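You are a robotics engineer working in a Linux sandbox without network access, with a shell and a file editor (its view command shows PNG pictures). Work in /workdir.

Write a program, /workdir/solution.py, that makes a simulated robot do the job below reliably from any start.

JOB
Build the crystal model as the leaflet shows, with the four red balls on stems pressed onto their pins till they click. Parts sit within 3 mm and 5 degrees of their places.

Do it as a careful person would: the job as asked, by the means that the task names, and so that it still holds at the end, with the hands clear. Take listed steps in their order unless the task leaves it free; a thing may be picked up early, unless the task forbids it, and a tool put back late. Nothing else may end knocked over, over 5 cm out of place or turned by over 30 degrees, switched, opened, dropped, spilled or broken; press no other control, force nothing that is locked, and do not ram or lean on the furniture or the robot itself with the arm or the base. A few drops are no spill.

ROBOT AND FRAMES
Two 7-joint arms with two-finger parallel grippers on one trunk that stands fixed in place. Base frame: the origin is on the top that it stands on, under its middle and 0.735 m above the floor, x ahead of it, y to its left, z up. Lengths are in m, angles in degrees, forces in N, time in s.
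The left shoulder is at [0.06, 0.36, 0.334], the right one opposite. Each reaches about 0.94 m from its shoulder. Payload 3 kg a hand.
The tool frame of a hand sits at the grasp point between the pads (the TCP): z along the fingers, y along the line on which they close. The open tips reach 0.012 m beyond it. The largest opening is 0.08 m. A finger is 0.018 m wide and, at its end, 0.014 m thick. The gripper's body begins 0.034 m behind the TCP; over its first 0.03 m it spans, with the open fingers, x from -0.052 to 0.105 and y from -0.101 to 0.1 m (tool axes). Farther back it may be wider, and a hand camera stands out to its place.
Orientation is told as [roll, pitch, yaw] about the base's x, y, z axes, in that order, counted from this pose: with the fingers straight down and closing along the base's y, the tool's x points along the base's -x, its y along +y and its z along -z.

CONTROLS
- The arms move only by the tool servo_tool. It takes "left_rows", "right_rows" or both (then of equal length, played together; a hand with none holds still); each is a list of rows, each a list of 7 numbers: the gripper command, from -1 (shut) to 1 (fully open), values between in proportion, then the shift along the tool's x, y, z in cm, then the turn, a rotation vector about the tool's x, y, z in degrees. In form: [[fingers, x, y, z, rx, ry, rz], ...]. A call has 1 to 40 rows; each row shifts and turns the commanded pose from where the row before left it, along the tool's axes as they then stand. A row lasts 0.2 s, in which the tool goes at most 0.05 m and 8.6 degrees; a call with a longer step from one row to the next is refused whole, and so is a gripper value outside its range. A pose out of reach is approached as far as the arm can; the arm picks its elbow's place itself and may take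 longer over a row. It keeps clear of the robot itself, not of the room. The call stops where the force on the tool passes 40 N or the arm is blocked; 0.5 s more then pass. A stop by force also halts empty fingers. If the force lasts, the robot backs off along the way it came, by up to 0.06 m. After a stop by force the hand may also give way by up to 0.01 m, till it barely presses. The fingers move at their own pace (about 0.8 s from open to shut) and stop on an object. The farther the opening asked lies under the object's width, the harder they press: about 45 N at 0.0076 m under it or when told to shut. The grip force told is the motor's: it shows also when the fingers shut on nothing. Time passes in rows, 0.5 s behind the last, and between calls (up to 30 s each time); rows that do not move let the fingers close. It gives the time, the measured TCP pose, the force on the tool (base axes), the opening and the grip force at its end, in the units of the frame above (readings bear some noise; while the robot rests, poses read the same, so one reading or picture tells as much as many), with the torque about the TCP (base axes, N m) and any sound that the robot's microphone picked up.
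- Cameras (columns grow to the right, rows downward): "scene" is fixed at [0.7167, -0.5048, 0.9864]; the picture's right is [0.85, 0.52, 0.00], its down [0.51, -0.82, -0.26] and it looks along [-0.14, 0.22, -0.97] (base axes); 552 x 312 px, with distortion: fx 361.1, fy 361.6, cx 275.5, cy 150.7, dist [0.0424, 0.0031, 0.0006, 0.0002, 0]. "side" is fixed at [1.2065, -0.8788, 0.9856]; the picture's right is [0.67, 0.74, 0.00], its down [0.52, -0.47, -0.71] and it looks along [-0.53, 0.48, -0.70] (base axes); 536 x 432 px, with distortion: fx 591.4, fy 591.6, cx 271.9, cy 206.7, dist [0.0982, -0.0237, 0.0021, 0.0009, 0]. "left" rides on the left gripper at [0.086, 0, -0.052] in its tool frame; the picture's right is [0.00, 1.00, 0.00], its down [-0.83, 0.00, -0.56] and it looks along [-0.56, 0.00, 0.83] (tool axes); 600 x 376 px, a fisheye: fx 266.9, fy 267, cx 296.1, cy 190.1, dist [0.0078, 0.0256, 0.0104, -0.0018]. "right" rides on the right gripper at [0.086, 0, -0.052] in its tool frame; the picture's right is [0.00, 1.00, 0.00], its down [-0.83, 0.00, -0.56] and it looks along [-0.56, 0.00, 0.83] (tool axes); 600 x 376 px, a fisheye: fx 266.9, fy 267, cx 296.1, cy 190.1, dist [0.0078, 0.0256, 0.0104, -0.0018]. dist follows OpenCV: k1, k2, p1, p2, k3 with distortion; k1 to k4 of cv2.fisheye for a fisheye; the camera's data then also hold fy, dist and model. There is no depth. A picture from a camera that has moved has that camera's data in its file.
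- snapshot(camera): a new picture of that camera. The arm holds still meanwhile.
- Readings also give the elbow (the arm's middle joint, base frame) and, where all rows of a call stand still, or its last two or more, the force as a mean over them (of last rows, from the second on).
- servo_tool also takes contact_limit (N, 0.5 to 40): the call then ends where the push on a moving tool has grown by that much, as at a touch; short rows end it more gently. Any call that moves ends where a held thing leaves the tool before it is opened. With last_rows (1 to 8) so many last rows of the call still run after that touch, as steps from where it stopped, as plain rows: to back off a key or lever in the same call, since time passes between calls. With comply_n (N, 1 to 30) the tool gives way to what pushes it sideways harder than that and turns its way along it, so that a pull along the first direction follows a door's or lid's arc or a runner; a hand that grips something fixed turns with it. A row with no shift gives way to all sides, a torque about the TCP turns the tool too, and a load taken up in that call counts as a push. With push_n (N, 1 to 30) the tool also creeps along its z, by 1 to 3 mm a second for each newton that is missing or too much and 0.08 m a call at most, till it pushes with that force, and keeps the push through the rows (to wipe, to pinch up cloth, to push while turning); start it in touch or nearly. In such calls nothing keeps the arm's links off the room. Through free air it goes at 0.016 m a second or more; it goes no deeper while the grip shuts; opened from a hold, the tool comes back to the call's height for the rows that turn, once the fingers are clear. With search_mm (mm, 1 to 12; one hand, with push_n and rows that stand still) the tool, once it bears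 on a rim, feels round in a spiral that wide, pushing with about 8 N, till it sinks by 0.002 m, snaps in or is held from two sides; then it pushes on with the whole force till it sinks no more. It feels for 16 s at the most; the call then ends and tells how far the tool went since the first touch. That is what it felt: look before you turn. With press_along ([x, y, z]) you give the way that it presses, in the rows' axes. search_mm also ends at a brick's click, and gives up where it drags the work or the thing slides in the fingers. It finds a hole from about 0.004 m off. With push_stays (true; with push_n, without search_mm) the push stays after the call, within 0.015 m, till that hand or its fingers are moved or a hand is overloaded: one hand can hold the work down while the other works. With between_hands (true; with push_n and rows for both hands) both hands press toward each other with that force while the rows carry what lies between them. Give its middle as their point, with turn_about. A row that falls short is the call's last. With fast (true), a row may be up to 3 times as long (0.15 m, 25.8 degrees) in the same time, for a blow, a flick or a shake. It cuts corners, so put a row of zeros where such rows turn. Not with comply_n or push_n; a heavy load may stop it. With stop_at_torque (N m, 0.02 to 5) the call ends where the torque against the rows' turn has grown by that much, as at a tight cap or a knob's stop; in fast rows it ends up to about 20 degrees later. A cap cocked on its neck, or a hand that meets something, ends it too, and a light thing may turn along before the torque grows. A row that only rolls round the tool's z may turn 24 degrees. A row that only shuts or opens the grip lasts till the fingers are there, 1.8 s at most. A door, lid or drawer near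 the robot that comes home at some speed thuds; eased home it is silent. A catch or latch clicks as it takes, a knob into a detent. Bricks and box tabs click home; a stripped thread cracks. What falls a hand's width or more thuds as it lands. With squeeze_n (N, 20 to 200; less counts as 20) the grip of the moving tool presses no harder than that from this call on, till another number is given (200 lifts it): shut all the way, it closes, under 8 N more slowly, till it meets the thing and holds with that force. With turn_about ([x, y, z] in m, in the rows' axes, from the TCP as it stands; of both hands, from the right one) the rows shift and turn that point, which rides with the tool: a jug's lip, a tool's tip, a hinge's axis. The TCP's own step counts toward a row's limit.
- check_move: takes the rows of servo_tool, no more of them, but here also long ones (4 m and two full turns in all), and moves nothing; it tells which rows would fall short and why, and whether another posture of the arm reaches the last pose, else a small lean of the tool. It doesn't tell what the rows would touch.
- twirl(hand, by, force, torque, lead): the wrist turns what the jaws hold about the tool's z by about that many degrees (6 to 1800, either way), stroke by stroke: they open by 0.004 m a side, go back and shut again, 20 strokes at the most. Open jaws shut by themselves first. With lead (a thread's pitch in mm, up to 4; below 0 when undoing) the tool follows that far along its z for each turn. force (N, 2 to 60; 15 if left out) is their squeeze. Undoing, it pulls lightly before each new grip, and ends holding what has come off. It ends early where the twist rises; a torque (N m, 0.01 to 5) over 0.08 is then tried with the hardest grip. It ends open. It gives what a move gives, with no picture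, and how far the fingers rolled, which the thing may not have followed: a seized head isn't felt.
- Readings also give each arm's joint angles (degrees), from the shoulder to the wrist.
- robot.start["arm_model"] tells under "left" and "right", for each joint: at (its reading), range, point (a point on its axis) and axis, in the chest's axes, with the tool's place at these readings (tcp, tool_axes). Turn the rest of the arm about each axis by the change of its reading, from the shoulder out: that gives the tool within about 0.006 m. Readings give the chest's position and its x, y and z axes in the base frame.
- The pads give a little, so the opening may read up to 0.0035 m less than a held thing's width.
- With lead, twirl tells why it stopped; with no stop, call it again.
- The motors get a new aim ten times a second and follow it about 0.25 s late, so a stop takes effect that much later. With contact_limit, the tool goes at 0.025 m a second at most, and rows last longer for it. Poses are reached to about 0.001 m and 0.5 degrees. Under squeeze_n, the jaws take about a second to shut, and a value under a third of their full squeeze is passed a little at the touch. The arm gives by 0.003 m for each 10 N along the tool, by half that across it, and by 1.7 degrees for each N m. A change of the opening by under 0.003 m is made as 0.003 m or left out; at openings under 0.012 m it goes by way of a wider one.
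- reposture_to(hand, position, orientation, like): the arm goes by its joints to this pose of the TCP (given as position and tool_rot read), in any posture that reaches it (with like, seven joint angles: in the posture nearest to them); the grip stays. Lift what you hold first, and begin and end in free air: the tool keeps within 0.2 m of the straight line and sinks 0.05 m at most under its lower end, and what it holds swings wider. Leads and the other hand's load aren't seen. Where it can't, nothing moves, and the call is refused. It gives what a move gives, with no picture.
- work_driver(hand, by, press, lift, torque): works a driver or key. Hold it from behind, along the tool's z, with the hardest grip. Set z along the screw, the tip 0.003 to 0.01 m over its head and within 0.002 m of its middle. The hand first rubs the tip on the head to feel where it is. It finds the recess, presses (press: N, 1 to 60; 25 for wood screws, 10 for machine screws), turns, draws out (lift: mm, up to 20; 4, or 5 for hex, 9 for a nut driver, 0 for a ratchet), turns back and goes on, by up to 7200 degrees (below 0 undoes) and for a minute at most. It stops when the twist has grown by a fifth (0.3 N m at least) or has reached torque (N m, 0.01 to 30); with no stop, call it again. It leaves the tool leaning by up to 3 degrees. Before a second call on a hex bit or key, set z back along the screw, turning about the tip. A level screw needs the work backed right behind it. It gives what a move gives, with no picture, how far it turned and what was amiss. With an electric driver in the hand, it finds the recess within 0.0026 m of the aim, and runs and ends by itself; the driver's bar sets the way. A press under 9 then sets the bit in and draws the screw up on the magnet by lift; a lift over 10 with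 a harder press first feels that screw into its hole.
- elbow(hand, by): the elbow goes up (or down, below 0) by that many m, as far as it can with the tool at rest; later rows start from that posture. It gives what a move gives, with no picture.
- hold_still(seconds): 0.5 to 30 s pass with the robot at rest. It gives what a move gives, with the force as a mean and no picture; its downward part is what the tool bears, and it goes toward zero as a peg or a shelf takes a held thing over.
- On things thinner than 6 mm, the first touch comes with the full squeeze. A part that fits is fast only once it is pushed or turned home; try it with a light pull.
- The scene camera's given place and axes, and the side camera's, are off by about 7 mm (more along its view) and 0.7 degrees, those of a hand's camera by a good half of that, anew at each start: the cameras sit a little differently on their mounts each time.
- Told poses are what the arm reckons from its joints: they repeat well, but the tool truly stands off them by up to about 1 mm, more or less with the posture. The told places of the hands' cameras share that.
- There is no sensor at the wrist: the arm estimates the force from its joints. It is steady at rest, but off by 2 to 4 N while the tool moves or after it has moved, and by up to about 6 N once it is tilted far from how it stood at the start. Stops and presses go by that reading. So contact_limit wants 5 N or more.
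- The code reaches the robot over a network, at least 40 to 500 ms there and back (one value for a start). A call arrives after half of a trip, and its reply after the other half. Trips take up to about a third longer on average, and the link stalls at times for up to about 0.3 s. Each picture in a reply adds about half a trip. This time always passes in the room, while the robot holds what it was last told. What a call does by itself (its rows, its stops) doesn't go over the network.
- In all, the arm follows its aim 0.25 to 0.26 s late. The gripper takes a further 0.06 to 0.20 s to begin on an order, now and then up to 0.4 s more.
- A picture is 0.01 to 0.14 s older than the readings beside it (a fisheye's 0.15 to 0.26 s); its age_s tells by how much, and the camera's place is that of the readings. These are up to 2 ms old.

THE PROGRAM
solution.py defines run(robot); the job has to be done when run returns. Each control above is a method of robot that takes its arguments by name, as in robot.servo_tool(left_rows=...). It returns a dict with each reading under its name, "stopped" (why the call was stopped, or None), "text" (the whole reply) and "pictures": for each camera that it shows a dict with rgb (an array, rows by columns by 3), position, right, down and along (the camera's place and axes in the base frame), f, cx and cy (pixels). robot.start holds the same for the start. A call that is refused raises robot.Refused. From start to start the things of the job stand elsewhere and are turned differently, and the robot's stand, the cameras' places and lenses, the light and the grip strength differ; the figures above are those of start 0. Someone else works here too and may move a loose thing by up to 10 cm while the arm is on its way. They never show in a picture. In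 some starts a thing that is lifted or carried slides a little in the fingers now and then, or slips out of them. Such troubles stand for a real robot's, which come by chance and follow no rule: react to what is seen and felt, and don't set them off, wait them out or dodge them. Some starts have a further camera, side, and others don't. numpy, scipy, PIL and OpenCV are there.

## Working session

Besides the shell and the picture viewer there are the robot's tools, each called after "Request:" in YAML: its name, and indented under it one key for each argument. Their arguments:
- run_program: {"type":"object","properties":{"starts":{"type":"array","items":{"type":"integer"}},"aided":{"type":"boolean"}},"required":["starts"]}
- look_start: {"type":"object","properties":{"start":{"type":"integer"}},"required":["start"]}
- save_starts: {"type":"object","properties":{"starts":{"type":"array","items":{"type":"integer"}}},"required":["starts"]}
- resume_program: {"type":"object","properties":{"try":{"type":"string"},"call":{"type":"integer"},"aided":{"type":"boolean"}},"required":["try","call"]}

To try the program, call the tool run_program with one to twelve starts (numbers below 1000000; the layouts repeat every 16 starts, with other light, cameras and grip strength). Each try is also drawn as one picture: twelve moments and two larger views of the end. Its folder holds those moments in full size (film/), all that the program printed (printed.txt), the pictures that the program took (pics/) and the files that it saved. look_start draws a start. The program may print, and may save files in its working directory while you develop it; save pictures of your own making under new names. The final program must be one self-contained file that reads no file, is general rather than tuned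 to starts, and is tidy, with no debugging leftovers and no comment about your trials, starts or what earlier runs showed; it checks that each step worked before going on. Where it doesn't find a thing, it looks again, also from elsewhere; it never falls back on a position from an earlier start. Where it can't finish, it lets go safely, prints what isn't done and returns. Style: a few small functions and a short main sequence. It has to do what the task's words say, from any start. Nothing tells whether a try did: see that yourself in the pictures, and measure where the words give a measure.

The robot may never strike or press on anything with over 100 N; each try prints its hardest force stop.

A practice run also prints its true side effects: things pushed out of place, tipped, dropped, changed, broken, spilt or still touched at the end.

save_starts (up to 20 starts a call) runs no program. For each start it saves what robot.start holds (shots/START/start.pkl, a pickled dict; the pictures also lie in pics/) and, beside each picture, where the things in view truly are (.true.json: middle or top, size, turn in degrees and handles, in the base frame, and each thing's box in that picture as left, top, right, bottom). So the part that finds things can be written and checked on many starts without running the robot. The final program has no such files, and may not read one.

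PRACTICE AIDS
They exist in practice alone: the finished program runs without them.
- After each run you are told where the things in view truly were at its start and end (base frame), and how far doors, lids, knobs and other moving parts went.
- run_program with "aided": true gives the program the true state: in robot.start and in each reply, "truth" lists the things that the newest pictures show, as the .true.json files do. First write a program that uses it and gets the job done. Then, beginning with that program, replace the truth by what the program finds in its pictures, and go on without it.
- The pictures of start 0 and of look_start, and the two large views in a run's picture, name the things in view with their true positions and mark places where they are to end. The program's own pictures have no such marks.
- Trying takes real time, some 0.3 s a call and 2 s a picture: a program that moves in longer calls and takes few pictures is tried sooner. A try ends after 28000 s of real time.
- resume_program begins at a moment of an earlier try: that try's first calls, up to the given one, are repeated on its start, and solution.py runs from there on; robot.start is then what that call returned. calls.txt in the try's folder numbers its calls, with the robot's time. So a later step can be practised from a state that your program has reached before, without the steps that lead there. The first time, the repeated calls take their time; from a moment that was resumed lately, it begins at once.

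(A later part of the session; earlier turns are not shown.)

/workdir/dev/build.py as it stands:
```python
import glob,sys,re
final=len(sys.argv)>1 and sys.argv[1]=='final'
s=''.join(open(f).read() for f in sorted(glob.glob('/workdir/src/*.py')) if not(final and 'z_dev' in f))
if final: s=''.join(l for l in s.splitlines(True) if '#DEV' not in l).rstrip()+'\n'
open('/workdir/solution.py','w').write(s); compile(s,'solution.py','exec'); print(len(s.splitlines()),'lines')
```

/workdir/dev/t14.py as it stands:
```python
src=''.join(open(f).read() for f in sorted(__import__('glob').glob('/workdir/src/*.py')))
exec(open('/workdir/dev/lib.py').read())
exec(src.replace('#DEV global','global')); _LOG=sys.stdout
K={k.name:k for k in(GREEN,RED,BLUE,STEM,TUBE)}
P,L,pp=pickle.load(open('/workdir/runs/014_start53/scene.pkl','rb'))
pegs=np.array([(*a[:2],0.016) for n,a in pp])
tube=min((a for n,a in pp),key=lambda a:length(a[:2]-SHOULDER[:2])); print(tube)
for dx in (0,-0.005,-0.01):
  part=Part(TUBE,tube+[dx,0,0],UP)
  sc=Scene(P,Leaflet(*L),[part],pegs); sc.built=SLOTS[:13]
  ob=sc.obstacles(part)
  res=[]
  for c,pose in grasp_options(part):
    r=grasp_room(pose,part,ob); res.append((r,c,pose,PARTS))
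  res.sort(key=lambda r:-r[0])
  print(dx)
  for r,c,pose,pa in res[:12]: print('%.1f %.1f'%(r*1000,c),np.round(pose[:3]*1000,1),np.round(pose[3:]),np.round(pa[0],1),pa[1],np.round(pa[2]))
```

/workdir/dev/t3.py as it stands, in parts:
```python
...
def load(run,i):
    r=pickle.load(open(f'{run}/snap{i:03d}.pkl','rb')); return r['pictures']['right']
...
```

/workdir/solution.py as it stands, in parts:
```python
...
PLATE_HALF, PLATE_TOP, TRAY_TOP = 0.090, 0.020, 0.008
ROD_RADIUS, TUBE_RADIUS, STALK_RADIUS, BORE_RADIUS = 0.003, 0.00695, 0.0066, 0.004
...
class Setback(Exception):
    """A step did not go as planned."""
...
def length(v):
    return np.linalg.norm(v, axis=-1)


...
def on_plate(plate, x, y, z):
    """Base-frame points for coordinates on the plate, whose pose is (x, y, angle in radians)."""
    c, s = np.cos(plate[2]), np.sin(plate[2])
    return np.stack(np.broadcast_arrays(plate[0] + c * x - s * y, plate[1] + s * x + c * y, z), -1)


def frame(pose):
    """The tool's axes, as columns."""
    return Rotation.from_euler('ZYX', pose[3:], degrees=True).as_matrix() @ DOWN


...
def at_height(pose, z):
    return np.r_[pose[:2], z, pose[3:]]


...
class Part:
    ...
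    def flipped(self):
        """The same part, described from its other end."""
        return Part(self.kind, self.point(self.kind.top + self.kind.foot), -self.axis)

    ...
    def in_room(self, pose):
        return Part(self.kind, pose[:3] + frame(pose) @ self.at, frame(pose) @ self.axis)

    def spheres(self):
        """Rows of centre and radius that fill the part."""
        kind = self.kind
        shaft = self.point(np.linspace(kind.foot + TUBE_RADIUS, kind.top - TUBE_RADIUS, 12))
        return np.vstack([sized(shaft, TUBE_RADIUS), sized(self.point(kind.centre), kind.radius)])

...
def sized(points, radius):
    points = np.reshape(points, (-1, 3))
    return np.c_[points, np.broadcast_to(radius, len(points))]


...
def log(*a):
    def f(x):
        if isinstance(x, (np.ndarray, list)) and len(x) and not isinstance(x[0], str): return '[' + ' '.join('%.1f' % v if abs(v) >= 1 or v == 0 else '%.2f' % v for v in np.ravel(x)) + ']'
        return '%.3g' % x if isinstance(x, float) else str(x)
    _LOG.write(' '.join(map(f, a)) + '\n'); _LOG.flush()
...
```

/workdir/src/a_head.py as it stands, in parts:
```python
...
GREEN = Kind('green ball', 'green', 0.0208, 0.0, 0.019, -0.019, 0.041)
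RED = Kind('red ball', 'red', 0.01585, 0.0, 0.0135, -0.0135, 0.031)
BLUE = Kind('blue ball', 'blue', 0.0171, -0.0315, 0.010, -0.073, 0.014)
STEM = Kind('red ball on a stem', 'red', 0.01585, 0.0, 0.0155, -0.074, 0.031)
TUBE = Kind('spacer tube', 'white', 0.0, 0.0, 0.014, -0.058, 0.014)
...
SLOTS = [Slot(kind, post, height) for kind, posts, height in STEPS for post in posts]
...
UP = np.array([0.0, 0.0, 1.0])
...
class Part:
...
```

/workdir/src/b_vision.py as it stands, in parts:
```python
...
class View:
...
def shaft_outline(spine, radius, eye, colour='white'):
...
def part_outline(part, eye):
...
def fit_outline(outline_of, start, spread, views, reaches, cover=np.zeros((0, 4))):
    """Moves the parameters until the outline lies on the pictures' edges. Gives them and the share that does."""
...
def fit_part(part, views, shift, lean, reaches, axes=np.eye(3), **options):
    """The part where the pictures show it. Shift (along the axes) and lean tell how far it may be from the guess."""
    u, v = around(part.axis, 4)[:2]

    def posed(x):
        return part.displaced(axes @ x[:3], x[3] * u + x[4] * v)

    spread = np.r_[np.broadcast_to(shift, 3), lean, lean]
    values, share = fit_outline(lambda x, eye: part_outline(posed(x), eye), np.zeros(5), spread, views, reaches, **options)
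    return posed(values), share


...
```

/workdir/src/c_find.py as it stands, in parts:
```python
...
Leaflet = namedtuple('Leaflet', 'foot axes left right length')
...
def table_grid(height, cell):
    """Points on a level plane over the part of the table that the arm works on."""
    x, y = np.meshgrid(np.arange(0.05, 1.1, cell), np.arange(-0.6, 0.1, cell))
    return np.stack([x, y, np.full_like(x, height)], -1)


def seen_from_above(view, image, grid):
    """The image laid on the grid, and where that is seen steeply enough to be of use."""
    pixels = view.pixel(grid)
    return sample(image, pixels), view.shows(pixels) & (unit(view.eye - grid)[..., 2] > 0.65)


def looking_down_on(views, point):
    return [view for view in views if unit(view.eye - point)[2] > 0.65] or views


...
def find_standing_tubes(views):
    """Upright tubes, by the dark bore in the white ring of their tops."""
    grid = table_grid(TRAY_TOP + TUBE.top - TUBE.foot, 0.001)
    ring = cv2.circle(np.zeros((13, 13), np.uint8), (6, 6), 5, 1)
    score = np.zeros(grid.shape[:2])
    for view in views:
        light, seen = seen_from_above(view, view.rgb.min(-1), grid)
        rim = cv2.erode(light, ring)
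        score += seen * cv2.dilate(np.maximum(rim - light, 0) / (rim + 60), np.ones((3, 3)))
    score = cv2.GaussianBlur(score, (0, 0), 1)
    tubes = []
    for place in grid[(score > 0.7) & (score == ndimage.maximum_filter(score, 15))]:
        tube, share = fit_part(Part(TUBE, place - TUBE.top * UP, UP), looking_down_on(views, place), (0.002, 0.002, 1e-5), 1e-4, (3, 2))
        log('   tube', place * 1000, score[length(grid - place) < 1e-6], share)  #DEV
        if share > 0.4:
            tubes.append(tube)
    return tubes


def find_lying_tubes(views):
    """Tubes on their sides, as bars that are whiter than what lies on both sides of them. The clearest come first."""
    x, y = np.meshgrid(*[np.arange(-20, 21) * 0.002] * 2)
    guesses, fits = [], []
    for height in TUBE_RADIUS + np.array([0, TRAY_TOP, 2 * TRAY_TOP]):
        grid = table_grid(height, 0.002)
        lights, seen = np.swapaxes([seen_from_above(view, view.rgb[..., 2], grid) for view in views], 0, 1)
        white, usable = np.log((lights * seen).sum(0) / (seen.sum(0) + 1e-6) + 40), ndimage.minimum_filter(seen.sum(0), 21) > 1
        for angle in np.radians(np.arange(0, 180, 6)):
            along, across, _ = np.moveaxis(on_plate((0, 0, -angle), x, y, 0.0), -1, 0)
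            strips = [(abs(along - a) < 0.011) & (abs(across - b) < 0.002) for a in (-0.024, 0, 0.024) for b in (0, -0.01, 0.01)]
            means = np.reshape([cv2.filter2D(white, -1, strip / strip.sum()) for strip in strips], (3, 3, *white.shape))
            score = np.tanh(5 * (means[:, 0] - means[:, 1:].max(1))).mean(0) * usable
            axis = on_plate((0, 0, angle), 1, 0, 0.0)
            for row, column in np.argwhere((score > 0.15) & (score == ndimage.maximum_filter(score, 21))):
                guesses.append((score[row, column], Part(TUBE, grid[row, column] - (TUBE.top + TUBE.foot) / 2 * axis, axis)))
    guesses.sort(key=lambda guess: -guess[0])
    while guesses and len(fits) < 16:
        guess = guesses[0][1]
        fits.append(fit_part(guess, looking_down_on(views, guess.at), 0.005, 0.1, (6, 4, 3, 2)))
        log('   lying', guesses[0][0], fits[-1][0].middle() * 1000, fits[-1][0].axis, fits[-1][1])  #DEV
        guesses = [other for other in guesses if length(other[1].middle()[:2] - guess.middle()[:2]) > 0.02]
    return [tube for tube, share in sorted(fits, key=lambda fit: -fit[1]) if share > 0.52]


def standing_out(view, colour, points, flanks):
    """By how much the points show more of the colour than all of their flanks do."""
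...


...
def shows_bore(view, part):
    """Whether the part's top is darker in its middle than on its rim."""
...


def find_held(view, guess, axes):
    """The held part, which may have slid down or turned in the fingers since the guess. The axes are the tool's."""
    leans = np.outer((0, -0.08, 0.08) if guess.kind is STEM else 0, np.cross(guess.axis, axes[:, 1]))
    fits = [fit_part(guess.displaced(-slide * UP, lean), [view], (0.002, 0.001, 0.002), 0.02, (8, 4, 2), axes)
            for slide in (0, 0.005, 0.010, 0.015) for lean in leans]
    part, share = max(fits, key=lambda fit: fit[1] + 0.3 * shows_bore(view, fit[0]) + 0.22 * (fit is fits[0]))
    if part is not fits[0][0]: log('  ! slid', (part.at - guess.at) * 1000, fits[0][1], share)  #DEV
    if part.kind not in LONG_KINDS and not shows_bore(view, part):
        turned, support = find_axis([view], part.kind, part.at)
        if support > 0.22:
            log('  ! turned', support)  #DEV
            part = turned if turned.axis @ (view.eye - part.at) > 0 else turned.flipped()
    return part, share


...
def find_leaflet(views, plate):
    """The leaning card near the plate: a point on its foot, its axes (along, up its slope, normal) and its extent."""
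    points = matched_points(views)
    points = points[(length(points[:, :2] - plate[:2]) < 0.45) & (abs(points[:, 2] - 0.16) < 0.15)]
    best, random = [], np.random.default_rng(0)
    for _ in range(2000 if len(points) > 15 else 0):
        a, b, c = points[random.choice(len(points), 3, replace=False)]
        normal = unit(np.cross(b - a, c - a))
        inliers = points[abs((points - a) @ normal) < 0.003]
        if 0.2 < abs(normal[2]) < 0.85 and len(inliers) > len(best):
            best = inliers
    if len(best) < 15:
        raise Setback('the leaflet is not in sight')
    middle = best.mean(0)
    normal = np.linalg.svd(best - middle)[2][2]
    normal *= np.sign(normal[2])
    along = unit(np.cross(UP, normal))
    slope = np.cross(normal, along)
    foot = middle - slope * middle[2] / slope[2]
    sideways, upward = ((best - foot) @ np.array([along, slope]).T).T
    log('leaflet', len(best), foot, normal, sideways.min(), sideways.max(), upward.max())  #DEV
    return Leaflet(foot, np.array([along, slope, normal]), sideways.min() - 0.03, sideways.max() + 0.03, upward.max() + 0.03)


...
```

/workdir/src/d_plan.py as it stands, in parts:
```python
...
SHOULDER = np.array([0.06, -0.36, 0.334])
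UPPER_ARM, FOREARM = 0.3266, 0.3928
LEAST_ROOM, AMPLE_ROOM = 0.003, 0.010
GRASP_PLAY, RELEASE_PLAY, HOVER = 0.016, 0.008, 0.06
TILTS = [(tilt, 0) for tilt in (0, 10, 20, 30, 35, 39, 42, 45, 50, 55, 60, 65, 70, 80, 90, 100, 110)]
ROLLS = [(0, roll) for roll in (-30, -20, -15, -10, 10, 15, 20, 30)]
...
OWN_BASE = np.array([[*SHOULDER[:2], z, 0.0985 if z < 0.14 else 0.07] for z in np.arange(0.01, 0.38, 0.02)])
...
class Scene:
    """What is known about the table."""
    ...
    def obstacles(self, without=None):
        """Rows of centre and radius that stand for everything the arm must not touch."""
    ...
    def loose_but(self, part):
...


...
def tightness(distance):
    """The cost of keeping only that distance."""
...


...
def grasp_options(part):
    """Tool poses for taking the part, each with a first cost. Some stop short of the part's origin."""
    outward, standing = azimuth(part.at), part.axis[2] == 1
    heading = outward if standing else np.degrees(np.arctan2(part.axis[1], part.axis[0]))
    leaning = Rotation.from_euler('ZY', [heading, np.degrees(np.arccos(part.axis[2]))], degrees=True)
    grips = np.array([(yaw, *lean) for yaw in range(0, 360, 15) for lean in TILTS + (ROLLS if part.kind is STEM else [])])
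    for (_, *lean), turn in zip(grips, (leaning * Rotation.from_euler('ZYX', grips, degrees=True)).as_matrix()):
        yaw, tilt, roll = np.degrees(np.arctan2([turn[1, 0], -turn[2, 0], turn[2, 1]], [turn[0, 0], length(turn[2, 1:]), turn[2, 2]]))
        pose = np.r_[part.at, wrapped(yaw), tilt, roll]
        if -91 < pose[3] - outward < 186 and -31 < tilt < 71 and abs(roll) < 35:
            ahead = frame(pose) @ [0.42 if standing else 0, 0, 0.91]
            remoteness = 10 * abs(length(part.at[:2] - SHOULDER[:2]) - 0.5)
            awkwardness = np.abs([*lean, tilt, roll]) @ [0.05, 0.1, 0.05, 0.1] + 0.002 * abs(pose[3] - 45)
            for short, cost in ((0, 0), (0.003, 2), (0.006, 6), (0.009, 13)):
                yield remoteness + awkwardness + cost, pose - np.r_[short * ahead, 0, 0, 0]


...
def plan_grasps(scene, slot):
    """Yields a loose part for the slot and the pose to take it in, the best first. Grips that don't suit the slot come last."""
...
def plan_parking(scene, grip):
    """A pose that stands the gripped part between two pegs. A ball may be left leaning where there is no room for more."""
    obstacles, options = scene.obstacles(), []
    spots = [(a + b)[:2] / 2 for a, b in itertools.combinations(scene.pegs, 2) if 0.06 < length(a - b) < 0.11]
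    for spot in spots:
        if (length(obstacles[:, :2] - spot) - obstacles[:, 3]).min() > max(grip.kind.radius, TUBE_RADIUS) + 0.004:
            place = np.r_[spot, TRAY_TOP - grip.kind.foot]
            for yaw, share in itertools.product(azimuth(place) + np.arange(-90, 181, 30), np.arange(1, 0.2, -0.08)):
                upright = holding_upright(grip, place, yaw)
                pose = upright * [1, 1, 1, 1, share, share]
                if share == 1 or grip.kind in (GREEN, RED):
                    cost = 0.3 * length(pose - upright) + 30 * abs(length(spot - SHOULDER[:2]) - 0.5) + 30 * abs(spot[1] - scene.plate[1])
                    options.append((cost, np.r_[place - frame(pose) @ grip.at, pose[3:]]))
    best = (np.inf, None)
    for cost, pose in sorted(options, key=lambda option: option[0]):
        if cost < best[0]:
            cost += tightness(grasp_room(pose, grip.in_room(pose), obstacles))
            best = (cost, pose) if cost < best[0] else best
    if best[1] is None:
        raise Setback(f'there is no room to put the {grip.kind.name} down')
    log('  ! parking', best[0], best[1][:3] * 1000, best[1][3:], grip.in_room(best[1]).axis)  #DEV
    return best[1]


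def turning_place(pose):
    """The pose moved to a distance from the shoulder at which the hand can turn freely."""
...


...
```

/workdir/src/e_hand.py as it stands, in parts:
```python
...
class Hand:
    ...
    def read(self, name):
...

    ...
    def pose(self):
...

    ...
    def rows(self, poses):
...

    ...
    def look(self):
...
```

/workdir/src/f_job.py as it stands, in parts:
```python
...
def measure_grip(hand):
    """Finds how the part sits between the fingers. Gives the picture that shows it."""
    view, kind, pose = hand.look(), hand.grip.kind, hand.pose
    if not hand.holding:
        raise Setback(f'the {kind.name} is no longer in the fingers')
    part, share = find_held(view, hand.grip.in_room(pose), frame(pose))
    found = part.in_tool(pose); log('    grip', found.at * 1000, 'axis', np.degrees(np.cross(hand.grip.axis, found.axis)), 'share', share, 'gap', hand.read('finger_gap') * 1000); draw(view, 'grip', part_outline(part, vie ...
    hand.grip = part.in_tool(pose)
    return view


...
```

```bash
cd /workdir && sed -i 's/^K={k.name/PARTS=None\nK={k.name/' dev/t14.py && sed -i 's/r=grasp_room(pose,part,ob); res/r=grasp_room(pose,part,ob); room(pose,0.03,ob); res/' dev/t14.py && python3 dev/t14.py
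```

```text
[ 0.16819109 -0.36074807  0.06599995]
0
5.1 24.0 [ 177.2 -360.8   65.2] [-0. 70.  0.] [91.3  5.1 89.8 23.1] 7 [  60. -360.   70.   98.]
4.7 23.5 [ 177.2 -360.8   66. ] [-0. 65.  0.] [ 73.    4.7 101.   29.1] 9 [  60. -360.   70.   98.]
4.4 23.0 [ 177.2 -360.8   66.8] [-0. 60.  0.] [ 54.2   4.4 114.6  35.3] 7 [  60. -360.   70.   98.]
4.1 22.5 [ 177.1 -360.8   67.6] [-0. 55.  0.] [ 35.    4.1 110.3  41.7] 7 [  60. -360.   70.   98.]
2.1 17.0 [ 174.2 -360.8   65.5] [-0. 70.  0.] [88.4  2.1 92.5 23.3] 7 [  60. -360.   70.   98.]
1.7 16.5 [ 174.2 -360.8   66. ] [-0. 65.  0.] [ 70.1   1.7 103.8  29.1] 7 [  60. -360.   70.   98.]
1.4 16.0 [ 174.2 -360.8   66.5] [-0. 60.  0.] [ 51.4   1.4 117.3  35. ] 7 [  60. -360.   70.   98.]
1.2 15.5 [ 174.1 -360.8   67.1] [-0. 55.  0.] [ 32.3   1.2 107.3  41.1] 7 [  60. -360.   70.   98.]
0.3 24.0 [ 176.9 -358.5   65.2] [15. 70. -0.] [89.2  0.3 87.4 23.1] 7 [  60. -360.   70.   98.]
0.3 24.0 [ 176.9 -363.1   65.2] [-15.  70.   0.] [89.2  0.3 93.9 23.1] 9 [  60. -360.   70.   98.]
-0.1 23.5 [ 176.9 -358.5   66. ] [15. 65. -0.] [70.9 -0.1 99.3 29.1] 7 [  60. -360.   70.   98.]
-0.1 23.5 [ 176.9 -363.1   66. ] [-15.  65.   0.] [ 70.9  -0.1 110.4  29.1] 9 [  60. -360.   70.   98.]
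-0.005
0.1 24.1 [ 172.2 -360.8   65.2] [-0. 70.  0.] [86.7  0.1 94.4 23.1] 7 [  60. -360.   70.   98.]
-0.2 11.1 [ 163.2 -360.7   66. ] [105.  70.   0.] [ 23.1 -64.2  44.5  23.1] 0 [  60. -360.   90.   98.]
-0.2 23.6 [ 172.2 -360.8   66. ] [-0. 65.  0.] [ 68.3  -0.2 105.6  29.1] 7 [  60. -360.   70.   98.]
-0.6 23.1 [ 172.2 -360.8   66.8] [-0. 60.  0.] [ 49.4  -0.6 119.   35.3] 7 [  60. -360.   70.   98.]
-0.8 22.6 [ 172.1 -360.8   67.6] [-0. 55.  0.] [ 30.2  -0.8 105.3  41.7] 7 [  60. -360.   70.   98.]
-1.3 10.6 [ 163.2 -360.7   66. ] [90. 65. -0.] [ 39.6 -37.9  66.3  23.1] 0 [  60. -360.   90.   98.]
-1.3 10.7 [ 163.2 -360.7   66. ] [-90.  65.  -0.] [  5.1 -89.6  22.3  23.1] 0 [  60. -360.   90.   98.]
-1.6 11.0 [ 165.7 -359.3   66.8] [30. 50.  0.] [84.6 -4.5 92.4 23.1] 7 [  60. -360.   70.   98.]
-1.6 11.1 [ 165.7 -362.2   66.8] [-30.  50.  -0.] [ 68.8 -18.7 117.5  23.1] 9 [  60. -360.   70.   98.]
-1.7 15.5 [ 166.2 -355.6   67.1] [60. 55. -0.] [ 68.8 -18.7 107.4  23.1] 7 [  60. -360.   70.   98.]
-1.7 15.7 [ 166.1 -365.9   67.1] [-60.  55.  -0.] [ 39.6 -37.9  87.1  23.1] 0 [  60. -360.   90.   98.]
-2.6 10.0 [ 163.2 -360.7   66. ] [75. 60.  0.] [ 56.3 -23.5  88.1  23.1] 7 [  60. -360.   70.   98.]
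-0.01
-0.0 13.1 [ 157.4 -357.8   65.7] [105.  70.  -0.] [ 21.  -64.2  43.7  23.1] 0 [  60. -360.   90.   98.]
-0.4 16.1 [ 159.8 -355.    66.5] [75. 60.  0.] [ 52.8 -28.4  85.5  23.1] 7 [  60. -360.   70.   98.]
-0.4 16.3 [ 159.7 -366.5   66.5] [-75.  60.   0.] [ 21.  -64.2  67.3  23.1] 0 [  60. -360.   90.   98.]
-1.0 11.1 [ 161.  -360.    66.8] [15. 50.  0.] [82.  -4.8 99.1 23.1] 7 [  60. -360.   70.   98.]
-1.0 11.1 [ 161.  -361.5   66.8] [-15.  50.   0.] [ 74.3 -16.9 120.5  23.1] 9 [  60. -360.   70.   98.]
-1.5 22.0 [ 165.8 -356.5   68.4] [30. 50.  0.] [80.1 -9.4 97.4 23.1] 7 [  60. -360.   70.   98.]
-1.5 22.2 [ 165.7 -365.2   68.4] [-30.  50.  -0.] [ 64.8 -23.6 113.4  23.1] 9 [  60. -360.   70.   98.]
-1.7 9.1 [ 158.2 -360.7   66. ] [-0. 50.  0.] [84.6 -4.5 98.4 23.1] 9 [  60. -360.   70.   98.]
-1.9 11.1 [ 158.2 -360.7   66. ] [105.  70.  -0.] [ 21.  -64.2  43.7  23.1] 0 [  60. -360.   90.   98.]
-1.9 12.8 [ 158.2 -363.8   66. ] [-90.  65.  -0.] [  2.  -88.4  22.2  23.1] 0 [  60. -360.   90.   98.]
-1.9 12.6 [ 158.2 -357.7   66. ] [90. 65. -0.] [ 36.8 -39.2  64.6  23.1] 0 [  60. -360.   90.   98.]
-2.4 22.5 [ 162.7 -353.1   67.6] [60. 55.  0.] [ 64.8 -23.6 104.1  23.1] 7 [  60. -360.   70.   98.]
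```

```bash
cd /workdir && python3 - <<'E'
import re
p='src/c_find.py'; s=open(p).read()
s=s.replace("""        if share > 0.4:
            tubes.append(tube)
""","""        if share > 0.4:
            tubes.append(Part(TUBE, tube.at, UP))
""")
open(p,'w').write(s)
p='src/d_plan.py'; s=open(p).read()
s=s.replace("((0, 0), (0.003, 2), (0.006, 6), (0.009, 13))","((0, 0), (0.003, 2), (0.006, 6), (0.009, 13), (0.011, 30))")
open(p,'w').write(s)
E
cat > dev/t15.py <<'E'
exec(open('/workdir/dev/lib.py').read())
K={k.name:k for k in(GREEN,RED,BLUE,STEM,TUBE)}
for run in sys.argv[1:]:
    print('=====',run)
    P,L,pp=pickle.load(open(f'/workdir/runs/{run}/scene.pkl','rb'))
    sc=Scene(P,Leaflet(*L),[Part(K[n],a,UP) for n,a in pp],np.array([(*a[:2],0.016) for n,a in pp]))
    for slot in SLOTS:
        _LOG=sys.stdout if slot.kind is TUBE else open('/dev/null','w')
        try: part,pose=next(plan_grasps(sc,slot))
        except StopIteration: print('NONE',slot); sc.built.append(slot); continue
        sc.loose=sc.loose_but(part); sc.built.append(slot)
E
nproc; (for r in 014_start53 014_start55 014_start49 014_start50 014_start51 014_start47; do python3 dev/t15.py $r > tmp/p_$r.txt 2>&1 & done; wait); cat tmp/p_014*.txt
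```

```text
2
===== 014_start47
  plan spacer tube [401.1 -370.9 66.0] [43.2 -0.0 0.0] short 0 cost 3.16 room 16.9 
  plan spacer tube [352.3 -368.3 66.0] [43.4 10.0 0.0] short 0 cost 4.65 room 20.4 
  plan spacer tube [254.3 -363.1 66.0] [-0.92 30.0 0.0] short 0 cost 8.17 room 8.86 
  plan spacer tube [205.5 -360.4 66.0] [14.8 45.0 0.0] short 0 cost 9.77 room 10.4 
===== 014_start49
  plan spacer tube [379.8 -296.3 66.0] [41.3 -0.0 0.0] short 0 cost 3.32 room 24.5 
  plan spacer tube [331.1 -303.7 66.0] [26.7 10.0 0.00] short 0 cost 4.84 room 12.4 
  plan spacer tube [234.4 -318.3 66.0] [28.4 35.0 0.00] short 0 cost 8.85 room 10.8 
  plan spacer tube [186.0 -325.7 66.0] [15.3 50.0 0.00] short 0 cost 10.2 room 9.45 
===== 014_start50
  plan spacer tube [367.2 -272.8 66.0] [45.9 -0.0 0.0] short 0 cost 3.38 room 18.3 
  plan spacer tube [322.3 -292.1 66.0] [44.5 20.0 -0.00] short 0 cost 5.86 room 34.7 
  plan spacer tube [231.8 -330.7 66.0] [39.7 39.0 0.0] short 0 cost 9.4 room 13.4 
  plan spacer tube [186.9 -349.9 66.0] [4.6 55.0 0.0] short 0 cost 10.7 room 14.3 
===== 014_start51
  plan spacer tube [361.6 -307.1 66.0] [40.0 10.0 0.0] short 0 cost 4.52 room 12.6 
  plan spacer tube [314.1 -295.5 66.0] [44.3 20.0 0.00] short 0 cost 5.95 room 30.6 
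  plan spacer tube [218.9 -272.3 66.0] [28.9 35.0 0.0] short 0 cost 8.83 room 14.3 
  plan spacer tube [171.3 -260.8 66.0] [41.7 42.0 0.0] short 0 cost 9.35 room 9.1 
===== 014_start53
  plan spacer tube [364.1 -357.7 66.0] [45.4 10.0 -0.00] short 0 cost 4.53 room 16.5 
  plan spacer tube [315.1 -358.5 66.0] [45.3 20.0 0.00] short 0 cost 6.02 room 15.4 
  plan spacer tube [217.1 -360.1 66.0] [15.0 42.0 -0.00] short 0 cost 9.98 room 14.7 
  plan spacer tube [168.2 -360.7 66.0] [-0.40 65.0 0.0] short 9.02 cost 29.4 room 4.71 
===== 014_start55
  plan spacer tube [363.7 -340.1 66.0] [48.7 10.0 0.0] short 0 cost 4.53 room 12.7 
  plan spacer tube [314.7 -335.4 66.0] [50.5 20.0 0.00] short 0 cost 6.02 room 16.1 
  plan spacer tube [217.5 -325.8 66.0] [12.3 39.0 0.00] short 0 cost 9.58 room 10.2 
  plan spacer tube [168.7 -321.1 66.0] [19.7 55.0 0.0] short 3.01 cost 16.1 room 5.46 
```

```bash
cd /workdir && python3 dev/build.py final && (python3 -m pyflakes solution.py 2>/dev/null || echo nopyflakes); awk 'length>130' solution.py | wc -l; awk 'length>120' solution.py | wc -l; grep -n "share\b" solution.py | head -50; grep -n "log(\|draw(\|pickle\|open(" solution.py
```

```text
1238 lines
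nopyflakes
7
24
312:    """Moves the parameters until the outline lies on the pictures' edges. Gives them and the share that does."""
337:    values, share = fit_outline(lambda x, eye: part_outline(posed(x), eye), np.zeros(5), spread, views, reaches, **options)
338:    return posed(values), share
354:def ball_sights(view, kind, least_share):
362:            centre, share = fit_ball(kind, guess, [view], (4, 2))
363:            if share > least_share:
409:        centre, share = fit_ball(kind, np.median([c for _, c in group], axis=0), [view for view, _ in group], (4, 2))
410:        if share > 0.5 and all(length(centre - other) > 0.02 for other in centres):
447:    plate, share = fit_plate(np.array(max(guesses)[1:]), views, (8, 4, 2))
448:    if share < 0.3:
465:        tube, share = fit_part(Part(TUBE, place - TUBE.top * UP, UP), looking_down_on(views, place), (0.002, 0.002, 1e-5), 1e-4, (3, 2))
466:        if share > 0.4:
492:    return [tube for tube, share in sorted(fits, key=lambda fit: -fit[1]) if share > 0.52]
540:    part, share = max(fits, key=lambda fit: fit[1] + 0.3 * shows_bore(view, fit[0]) + 0.22 * (fit is fits[0]))
545:    return part, share
549:    """The held part as another camera sees it, and the share of its outline that fits."""
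556:    """Points in the room, from features that successive pictures share."""
825:            for yaw, share in itertools.product(azimuth(place) + np.arange(-90, 181, 30), np.arange(1, 0.2, -0.08)):
827:                pose = upright * [1, 1, 1, 1, share, share]
828:                if share == 1 or grip.kind in (GREEN, RED):
1061:    part, share = find_held(view, hand.grip.in_room(pose), frame(pose))
1076:    part, share = find_lean(views, hand.grip.in_room(hand.pose), hand.finger_spheres())
1077:    if share > 0.5:
1087:    part, share = fit_part(planned, [view], (0.003, 0.003, 1e-4), 1e-4, (8, 4, 2))
1088:    if share < 0.35 or length(part.at - planned.at) > 0.005:
1139:        plate, share = fit_plate(scene.plate, [view], (5, 3, 2), cover=cover)
1140:        if share < 0.3:
478:        white, usable = np.log((lights * seen).sum(0) / (seen.sum(0) + 1e-6) + 40), ndimage.minimum_filter(seen.sum(0), 21) > 1
989:def withdraw(hand):
1000:    withdraw(hand)
1006:    withdraw(hand)
1079:    withdraw(hand)
1223:    withdraw(hand)
```

```bash
cd /workdir && awk 'length>120 {print FILENAME":"FNR": "length": "$0}' src/[a-f]*.py | grep -v '#DEV'
```

```text
src/b_vision.py:65: 124:     return centre + kind.radius * (normals * np.sqrt(1 - sine ** 2) - sight * sine), normals, np.ones(48, bool), kind.colour
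src/b_vision.py:122: 127:         pieces.append(shaft_outline(on_plate(plate, post.x, post.y, np.linspace(0.05, post.tip - 0.003, 14)), ROD_RADIUS, eye))
src/b_vision.py:192: 123:     values, share = fit_outline(lambda x, eye: part_outline(posed(x), eye), np.zeros(5), spread, views, reaches, **options)
src/c_find.py:119: 136:         tube, share = fit_part(Part(TUBE, place - TUBE.top * UP, UP), looking_down_on(views, place), (0.002, 0.002, 1e-5), 1e-4, (3, 2))
src/c_find.py:133: 127:         white, usable = np.log((lights * seen).sum(0) / (seen.sum(0) + 1e-6) + 40), ndimage.minimum_filter(seen.sum(0), 21) > 1
src/c_find.py:136: 129:             strips = [(abs(along - a) < 0.011) & (abs(across - b) < 0.002) for a in (-0.024, 0, 0.024) for b in (0, -0.01, 0.01)]
src/c_find.py:141: 125:                 guesses.append((score[row, column], Part(TUBE, grid[row, column] - (TUBE.top + TUBE.foot) / 2 * axis, axis)))
src/c_find.py:169: 137:     contrast, seen = standing_out(view, 'blue' if kind is BLUE else 'white', spine, np.array([spine + 0.01 * side, spine - 0.01 * side]))
src/c_find.py:250: 125:     return Leaflet(foot, np.array([along, slope, normal]), sideways.min() - 0.03, sideways.max() + 0.03, upward.max() + 0.03)
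src/d_plan.py:10: 121: # The hand's body, rear body, bracket, camera, strut, handle and last link as boxes: x, y and z limits in the tool frame.
src/d_plan.py:17: 124: ARM_SPHERES = np.array([[0, 0, 0, 56], [0, 75, 0, 56], [0, 10, 45, 56], [60, 92, 0, 35], [100, 86, 0, 35], [140, 80, 0, 35],
src/d_plan.py:39: 123:         rows = [OWN_BASE, sized(on_plate(self.plate, *np.meshgrid(side, side), PLATE_TOP), 0.001), sized(self.pegs, 0.004),
src/d_plan.py:42: 128:             rows.append(sized(on_plate(self.plate, post.x, post.y, np.arange(post.tip - 0.002, PLATE_TOP, -0.006)), ROD_RADIUS))
src/d_plan.py:64: 123:     bend = np.arccos(np.clip((FOREARM ** 2 + spans ** 2 - UPPER_ARM ** 2) / (2 * FOREARM * spans), -1, 1))[:, None] + 0.212
src/d_plan.py:127: 144:             options.append((tightness(least) + 30 * (release - slot.height) + 0.004 * abs(yaw - near_yaw) + 0.01 * abs(yaw - 60), yaw, release))
src/d_plan.py:136: 122:     grips = np.array([(yaw, *lean) for yaw in range(0, 360, 15) for lean in TILTS + (ROLLS if part.kind is STEM else [])])
src/d_plan.py:138: 134:         yaw, tilt, roll = np.degrees(np.arctan2([turn[1, 0], -turn[2, 0], turn[2, 1]], [turn[0, 0], length(turn[2, 1:]), turn[2, 2]]))
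src/d_plan.py:150: 125:     opening, floor = part.kind.width + GRASP_PLAY, TRAY_TOP * ((part.spheres() @ [0, 0, 1, -1]).min() > TRAY_TOP / 2 - 0.003)
src/d_plan.py:159: 128:     """Yields a loose part for the slot and the pose to take it in, the best first. Grips that don't suit the slot come last."""
src/d_plan.py:178: 133:             repeats = sum(length(pose[:3] - other[:3]) < 0.002 and length(pose[3:] - other[3:]) < 20 for other in scene.tried_grasps)
src/d_plan.py:183: 123:     """A pose that stands the gripped part between two pegs. A ball may be left leaning where there is no room for more."""
src/d_plan.py:193: 138:                     cost = 0.3 * length(pose - upright) + 30 * abs(length(spot - SHOULDER[:2]) - 0.5) + 30 * abs(spot[1] - scene.plate[1])
src/d_plan.py:216: 131:         first, second, third, last = (at_height(pose, height) for pose in (start, turning_place(start), turning_place(goal), goal))
src/e_hand.py:85: 128:         local = [(0, sign * (side + out), z) for sign in (-1, 1) for out, z in ((0.01, 0.004), (0.012, -0.008), (0.02, -0.025))]
```

```bash
cd /workdir && cat > tmp/edit1.py <<'E'
def rep(p,*pairs):
    s=open(p).read()
    for a,b in pairs:
        assert s.count(a)==1,(p,a,s.count(a))
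        s=s.replace(a,b)
    open(p,'w').write(s)
rep('src/b_vision.py',
("""    return centre + kind.radius * (normals * np.sqrt(1 - sine ** 2) - sight * sine), normals, np.ones(48, bool), kind.colour
""","""    points = centre + kind.radius * (normals * np.sqrt(1 - sine ** 2) - sight * sine)
    return points, normals, np.ones(48, bool), kind.colour
"""),
("""        pieces.append(shaft_outline(on_plate(plate, post.x, post.y, np.linspace(0.05, post.tip - 0.003, 14)), ROD_RADIUS, eye))
""","""        spine = on_plate(plate, post.x, post.y, np.linspace(0.05, post.tip - 0.003, 14))
        pieces.append(shaft_outline(spine, ROD_RADIUS, eye))
"""),
("""    spread = np.r_[np.broadcast_to(shift, 3), lean, lean]
    values, share = fit_outline(lambda x, eye: part_outline(posed(x), eye), np.zeros(5), spread, views, reaches, **options)
""","""    start, spread = np.zeros(5), np.r_[np.broadcast_to(shift, 3), lean, lean]
    values, share = fit_outline(lambda x, eye: part_outline(posed(x), eye), start, spread, views, reaches, **options)
"""))
rep('src/c_find.py',
("""        tube, share = fit_part(Part(TUBE, place - TUBE.top * UP, UP), looking_down_on(views, place), (0.002, 0.002, 1e-5), 1e-4, (3, 2))
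""","""        guess = Part(TUBE, place - TUBE.top * UP, UP)
        tube, share = fit_part(guess, looking_down_on(views, place), (0.002, 0.002, 1e-5), 1e-4, (3, 2))
"""),
("""def find_lying_tubes(views):
    \"\"\"Tubes on their sides, as bars that are whiter than what lies on both sides of them. The clearest come first.\"\"\"
    x, y = np.meshgrid(*[np.arange(-20, 21) * 0.002] * 2)
    guesses, fits = [], []
    for height in TUBE_RADIUS + np.array([0, TRAY_TOP, 2 * TRAY_TOP]):
        grid = table_grid(height, 0.002)
        lights, seen = np.swapaxes([seen_from_above(view, view.rgb[..., 2], grid) for view in views], 0, 1)
        white, usable = np.log((lights * seen).sum(0) / (seen.sum(0) + 1e-6) + 40), ndimage.minimum_filter(seen.sum(0), 21) > 1
        for angle in np.radians(np.arange(0, 180, 6)):
            along, across, _ = np.moveaxis(on_plate((0, 0, -angle), x, y, 0.0), -1, 0)
            strips = [(abs(along - a) < 0.011) & (abs(across - b) < 0.002) for a in (-0.024, 0, 0.024) for b in (0, -0.01, 0.01)]
            means = np.reshape([cv2.filter2D(white, -1, strip / strip.sum()) for strip in strips], (3, 3, *white.shape))
            score = np.tanh(5 * (means[:, 0] - means[:, 1:].max(1))).mean(0) * usable
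            axis = on_plate((0, 0, angle), 1, 0, 0.0)
            for row, column in np.argwhere((score > 0.15) & (score == ndimage.maximum_filter(score, 21))):
                guesses.append((score[row, column], Part(TUBE, grid[row, column] - (TUBE.top + TUBE.foot) / 2 * axis, axis)))
    guesses.sort(key=lambda guess: -guess[0])
""","""def white_bars(views, height):
    \"\"\"Yields a score and a tube for each level bar at that height that is whiter than both of its sides.\"\"\"
    x, y = np.meshgrid(*[np.arange(-20, 21) * 0.002] * 2)
    grid = table_grid(height, 0.002)
    lights, seen = np.swapaxes([seen_from_above(view, view.rgb[..., 2], grid) for view in views], 0, 1)
    white = np.log((lights * seen).sum(0) / (seen.sum(0) + 1e-6) + 40)
    usable = ndimage.minimum_filter(seen.sum(0), 21) > 1
    for angle in np.radians(np.arange(0, 180, 6)):
        along, across, _ = np.moveaxis(on_plate((0, 0, -angle), x, y, 0.0), -1, 0)
        strips = [(abs(along - a) < 0.011) & (abs(across - b) < 0.002)
                  for a in (-0.024, 0, 0.024) for b in (0, -0.01, 0.01)]
        means = np.reshape([cv2.filter2D(white, -1, strip / strip.sum()) for strip in strips], (3, 3, *white.shape))
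        score = np.tanh(5 * (means[:, 0] - means[:, 1:].max(1))).mean(0) * usable
        axis = on_plate((0, 0, angle), 1, 0, 0.0)
        for row, column in np.argwhere((score > 0.15) & (score == ndimage.maximum_filter(score, 21))):
            yield score[row, column], Part(TUBE, grid[row, column] - (TUBE.top + TUBE.foot) / 2 * axis, axis)


def find_lying_tubes(views):
    \"\"\"Tubes on their sides, on the table, a tray or its pegs. The clearest come first.\"\"\"
    guesses = [bar for top in (0, TRAY_TOP, 2 * TRAY_TOP) for bar in white_bars(views, top + TUBE_RADIUS)]
    guesses.sort(key=lambda guess: -guess[0])
    fits = []
"""),
("""    contrast, seen = standing_out(view, 'blue' if kind is BLUE else 'white', spine, np.array([spine + 0.01 * side, spine - 0.01 * side]))
""","""    flanks = np.array([spine + 0.01 * side, spine - 0.01 * side])
    contrast, seen = standing_out(view, 'blue' if kind is BLUE else 'white', spine, flanks)
"""),
("""    sideways, upward = ((best - foot) @ np.array([along, slope]).T).T
""","""    axes = np.array([along, slope, normal])
    sideways, upward, _ = axes @ (best - foot).T
"""),
("Leaflet(foot, np.array([along, slope, normal]), sideways","Leaflet(foot, axes, sideways"),
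("""    part, share = max(fits, key=lambda fit: fit[1] + 0.3 * shows_bore(view, fit[0]) + 0.22 * (fit is fits[0]))
    if part is not fits[0][0]: log('  ! slid', (part.at - guess.at) * 1000, fits[0][1], share)  #DEV
""","""    part, _ = max(fits, key=lambda fit: fit[1] + 0.3 * shows_bore(view, fit[0]) + 0.22 * (fit is fits[0]))
    global SHARE; SHARE = _  #DEV
    if part is not fits[0][0]: log('  ! slid', (part.at - guess.at) * 1000, fits[0][1], SHARE)  #DEV
"""),
("""else turned.flipped()
    return part, share
""","""else turned.flipped()
    return part
"""))
rep('src/d_plan.py',
("# The hand's body, rear body, bracket, camera, strut, handle and last link as boxes: x, y and z limits in the tool frame.",
 "# The hand's body, rear body, bracket, camera, strut, handle and last link: limits of x, y and z in the tool frame."),
("""ARM_SPHERES = np.array([[0, 0, 0, 56], [0, 75, 0, 56], [0, 10, 45, 56], [60, 92, 0, 35], [100, 86, 0, 35], [140, 80, 0, 35],
                        [180, 50, 0, 50], [220, 0, 0, 60], [270, 0, 0, 60], [320, 0, 0, 60]]) / 1000""",
"""ARM_SPHERES = np.array([[0, 0, 0, 56], [0, 75, 0, 56], [0, 10, 45, 56], [60, 92, 0, 35], [100, 86, 0, 35],
                        [140, 80, 0, 35], [180, 50, 0, 50], [220, 0, 0, 60], [270, 0, 0, 60], [320, 0, 0, 60]]) / 1000"""),
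("""        rows = [OWN_BASE, sized(on_plate(self.plate, *np.meshgrid(side, side), PLATE_TOP), 0.001), sized(self.pegs, 0.004),
                sized(""","""        rows = [OWN_BASE, sized(self.pegs, 0.004),
                sized(on_plate(self.plate, *np.meshgrid(side, side), PLATE_TOP), 0.001),
                sized("""),
("""            rows.append(sized(on_plate(self.plate, post.x, post.y, np.arange(post.tip - 0.002, PLATE_TOP, -0.006)), ROD_RADIUS))
""","""            heights = np.arange(post.tip - 0.002, PLATE_TOP, -0.006)
            rows.append(sized(on_plate(self.plate, post.x, post.y, heights), ROD_RADIUS))
"""),
("""    bend = np.arccos(np.clip((FOREARM ** 2 + spans ** 2 - UPPER_ARM ** 2) / (2 * FOREARM * spans), -1, 1))[:, None] + 0.212
""","""    cosine = (FOREARM ** 2 + spans ** 2 - UPPER_ARM ** 2) / (2 * FOREARM * spans)
    bend = np.arccos(np.clip(cosine, -1, 1))[:, None] + FOREARM_KINK
"""),
("UPPER_ARM, FOREARM = 0.3266, 0.3928","UPPER_ARM, FOREARM, FOREARM_KINK = 0.3266, 0.3928, 0.212"),
("""            options.append((tightness(least) + 30 * (release - slot.height) + 0.004 * abs(yaw - near_yaw) + 0.01 * abs(yaw - 60), yaw, release))
""","""            turning = 0.004 * abs(yaw - near_yaw) + 0.01 * abs(yaw - 60)
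            options.append((tightness(least) + 30 * (release - slot.height) + turning, yaw, release))
"""),
("""    grips = np.array([(yaw, *lean) for yaw in range(0, 360, 15) for lean in TILTS + (ROLLS if part.kind is STEM else [])])
""","""    leans = TILTS + (ROLLS if part.kind is STEM else [])
    grips = np.array([(yaw, *lean) for yaw in range(0, 360, 15) for lean in leans])
"""),
("""        yaw, tilt, roll = np.degrees(np.arctan2([turn[1, 0], -turn[2, 0], turn[2, 1]], [turn[0, 0], length(turn[2, 1:]), turn[2, 2]]))
""","""        yaw, tilt, roll = np.degrees(np.arctan2([turn[1, 0], -turn[2, 0], turn[2, 1]],
                                                [turn[0, 0], length(turn[2, 1:]), turn[2, 2]]))
"""),
("""    opening, floor = part.kind.width + GRASP_PLAY, TRAY_TOP * ((part.spheres() @ [0, 0, 1, -1]).min() > TRAY_TOP / 2 - 0.003)
    least = 1
""","""    floor = TRAY_TOP if (part.spheres() @ [0, 0, 1, -1]).min() > 0.001 else 0
    opening, least = part.kind.width + GRASP_PLAY, 1
"""),
("""Yields a loose part for the slot and the pose to take it in, the best first. Grips that don't suit the slot come last.""",
 """Yields loose parts for the slot, each with a pose to take it in. Grips that don't suit the slot come last."""),
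("""            repeats = sum(length(pose[:3] - other[:3]) < 0.002 and length(pose[3:] - other[3:]) < 20 for other in scene.tried_grasps)
""","""            repeats = sum(length(pose[:3] - other[:3]) < 0.002 and length(pose[3:] - other[3:]) < 20
                          for other in scene.tried_grasps)
"""),
("A pose that stands the gripped part between two pegs. A ball may be left leaning where there is no room for more.",
 "A pose that stands the gripped part between two pegs. A ball may be left leaning if room is short."),
("""            place = np.r_[spot, TRAY_TOP - grip.kind.foot]
""","""            place = np.r_[spot, TRAY_TOP - grip.kind.foot]
            remoteness = 30 * abs(length(spot - SHOULDER[:2]) - 0.5) + 30 * abs(spot[1] - scene.plate[1])
"""),
("""                    cost = 0.3 * length(pose - upright) + 30 * abs(length(spot - SHOULDER[:2]) - 0.5) + 30 * abs(spot[1] - scene.plate[1])
""","""                    cost = remoteness + 0.3 * length(pose - upright)
"""),
("""    obstacles, options = scene.obstacles(), []
    for height in lowest + np.arange(0, 0.16, 0.03):
        first, second, third, last = (at_height(pose, height) for pose in (start, turning_place(start), turning_place(goal), goal))
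""","""    obstacles, options, corners = scene.obstacles(), [], (start, turning_place(start), turning_place(goal), goal)
    for height in lowest + np.arange(0, 0.16, 0.03):
        first, second, third, last = (at_height(pose, height) for pose in corners)
"""))
rep('src/e_hand.py',
("""        local = [(0, sign * (side + out), z) for sign in (-1, 1) for out, z in ((0.01, 0.004), (0.012, -0.008), (0.02, -0.025))]
""","""        finger = ((0.01, 0.004), (0.012, -0.008), (0.02, -0.025))
        local = [(0, sign * (side + out), z) for sign in (-1, 1) for out, z in finger]
"""))
rep('src/f_job.py',
("""    view, kind, pose = hand.look(), hand.grip.kind, hand.pose
    if not hand.holding:
        raise Setback(f'the {kind.name} is no longer in the fingers')
    part, share = find_held(view, hand.grip.in_room(pose), frame(pose))
""","""    view, pose = hand.look(), hand.pose
    if not hand.holding:
        raise Setback(f'the {hand.grip.kind.name} is no longer in the fingers')
    part = find_held(view, hand.grip.in_room(pose), frame(pose))
"""),
("'share', share, 'gap'","'share', SHARE, 'gap'"))
E
python3 tmp/edit1.py && python3 dev/build.py final && awk 'length>120' solution.py; python3 dev/build.py; sed -n 1,30p dev/t6.py; cat dev/anom.py
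```

```text
1258 lines
1314 lines
exec(open('/workdir/dev/lib.py').read())
ims=[]
for s in sys.argv[1:]:
    run=f'012_start{s}'; V,m=calibrated(run); V=V[-10:]; print('=====',s); t=time.time()
    P,L,pp=pickle.load(open(f'/workdir/runs/{run}/scene.pkl','rb')); L=Leaflet(*L)
    parts=find_parts(V,L,[]); print(len(parts),'t',time.time()-t)
    pickle.dump((P,tuple(L),[(p.kind.name,p.at,p.axis) for p in parts],pp),open(f'fallen{s}.pkl','wb'))
    row=[]
    for v in (V[4],V[6]):
        im=cv2.resize(v.picture['rgb'][...,::-1],None,fx=2,fy=2,interpolation=cv2.INTER_CUBIC)
        for p in parts:
            if p.axis[2]<0.999:
                for pts,_,seen,_ in part_outline(p,v.eye):
                    for q in v.pixel(pts)[seen]: cv2.circle(im,tuple(np.round((q*2+.5)*8).astype(int).tolist()),8,(255,0,255),-1,cv2.LINE_AA,3)
        row.append(im[220:680,330:930] if v is V[4] else im[180:640,220:820])
    ims.append(np.hstack(row))
cv2.imwrite('m.png',np.vstack(ims))
import sys,glob,re
for d in sorted(glob.glob(f'/workdir/runs/{sys.argv[1]}_start*')):
    if len(sys.argv)>2 and d.split('start')[-1] not in sys.argv[2:]: continue
    L=[l.rstrip() for l in open(d+'/log.txt')]
    print('=====',d.split('/')[-1],'slots',sum(l.startswith('==') for l in L),L[-1][:40],'|',' '.join(open(d+'/printed.txt').read().split())[-150:] if 'Not done' in open(d+'/printed.txt').read() or 'Trace' in open(d+'/printed.txt').read() else '')
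    head='';plan='';last=None;num='';miss=0
    for l in L:
        flag=False
        if '#' in l: num=l.split()[0]; continue
        if l.startswith('=='): head=' '.join(l.split()[1:3])+' t='+l.split()[-1]; continue
        f=[float(x) for x in re.findall(r'-?\d+\.?\d*(?:e-?\d+)?',l)]
        t=l.split()[0]
        if t=='plan': plan=l[:l.index('cost')][6:]; last=None
        if t=='hover' and (max(map(abs,f[:2]))>2.5 or f[3]<0.45): flag=True; l=l[:l.index(' q ')]
        if t=='grip':
            if (last and max(abs(a-b) for a,b in zip(last,f[:3]))>2.6) or max(map(abs,f[3:6]))>2 or f[6]<0.42: flag=True
            last=f[:3]
        if t=='shut': last=f[:3]
        if t=='down' and f[0]>f[1]+4.5: flag=True; l=l[:l.index('[')]
        if t=='move' and not ('None None' in l and 80<f[2]<110) and 'None snap' not in l and 'None thud' not in l and 'force on the tool changed' not in l: flag=True; l=re.sub(r'miss.*?\] \[.*?\]','',l)
        if t=='drift' and f[1]>6: flag=True
        if t=='filled' and 0.4<f[0]<0.55: flag=True
        if t=='plate' and 'share' in l and f[-1]<0.45: flag=True
        if t in('short:','!'): flag=True
        if flag:
            if head: print(head,plan); head=''
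            print('  ',num,l.strip().replace('(right hand): ','')[:150])
```

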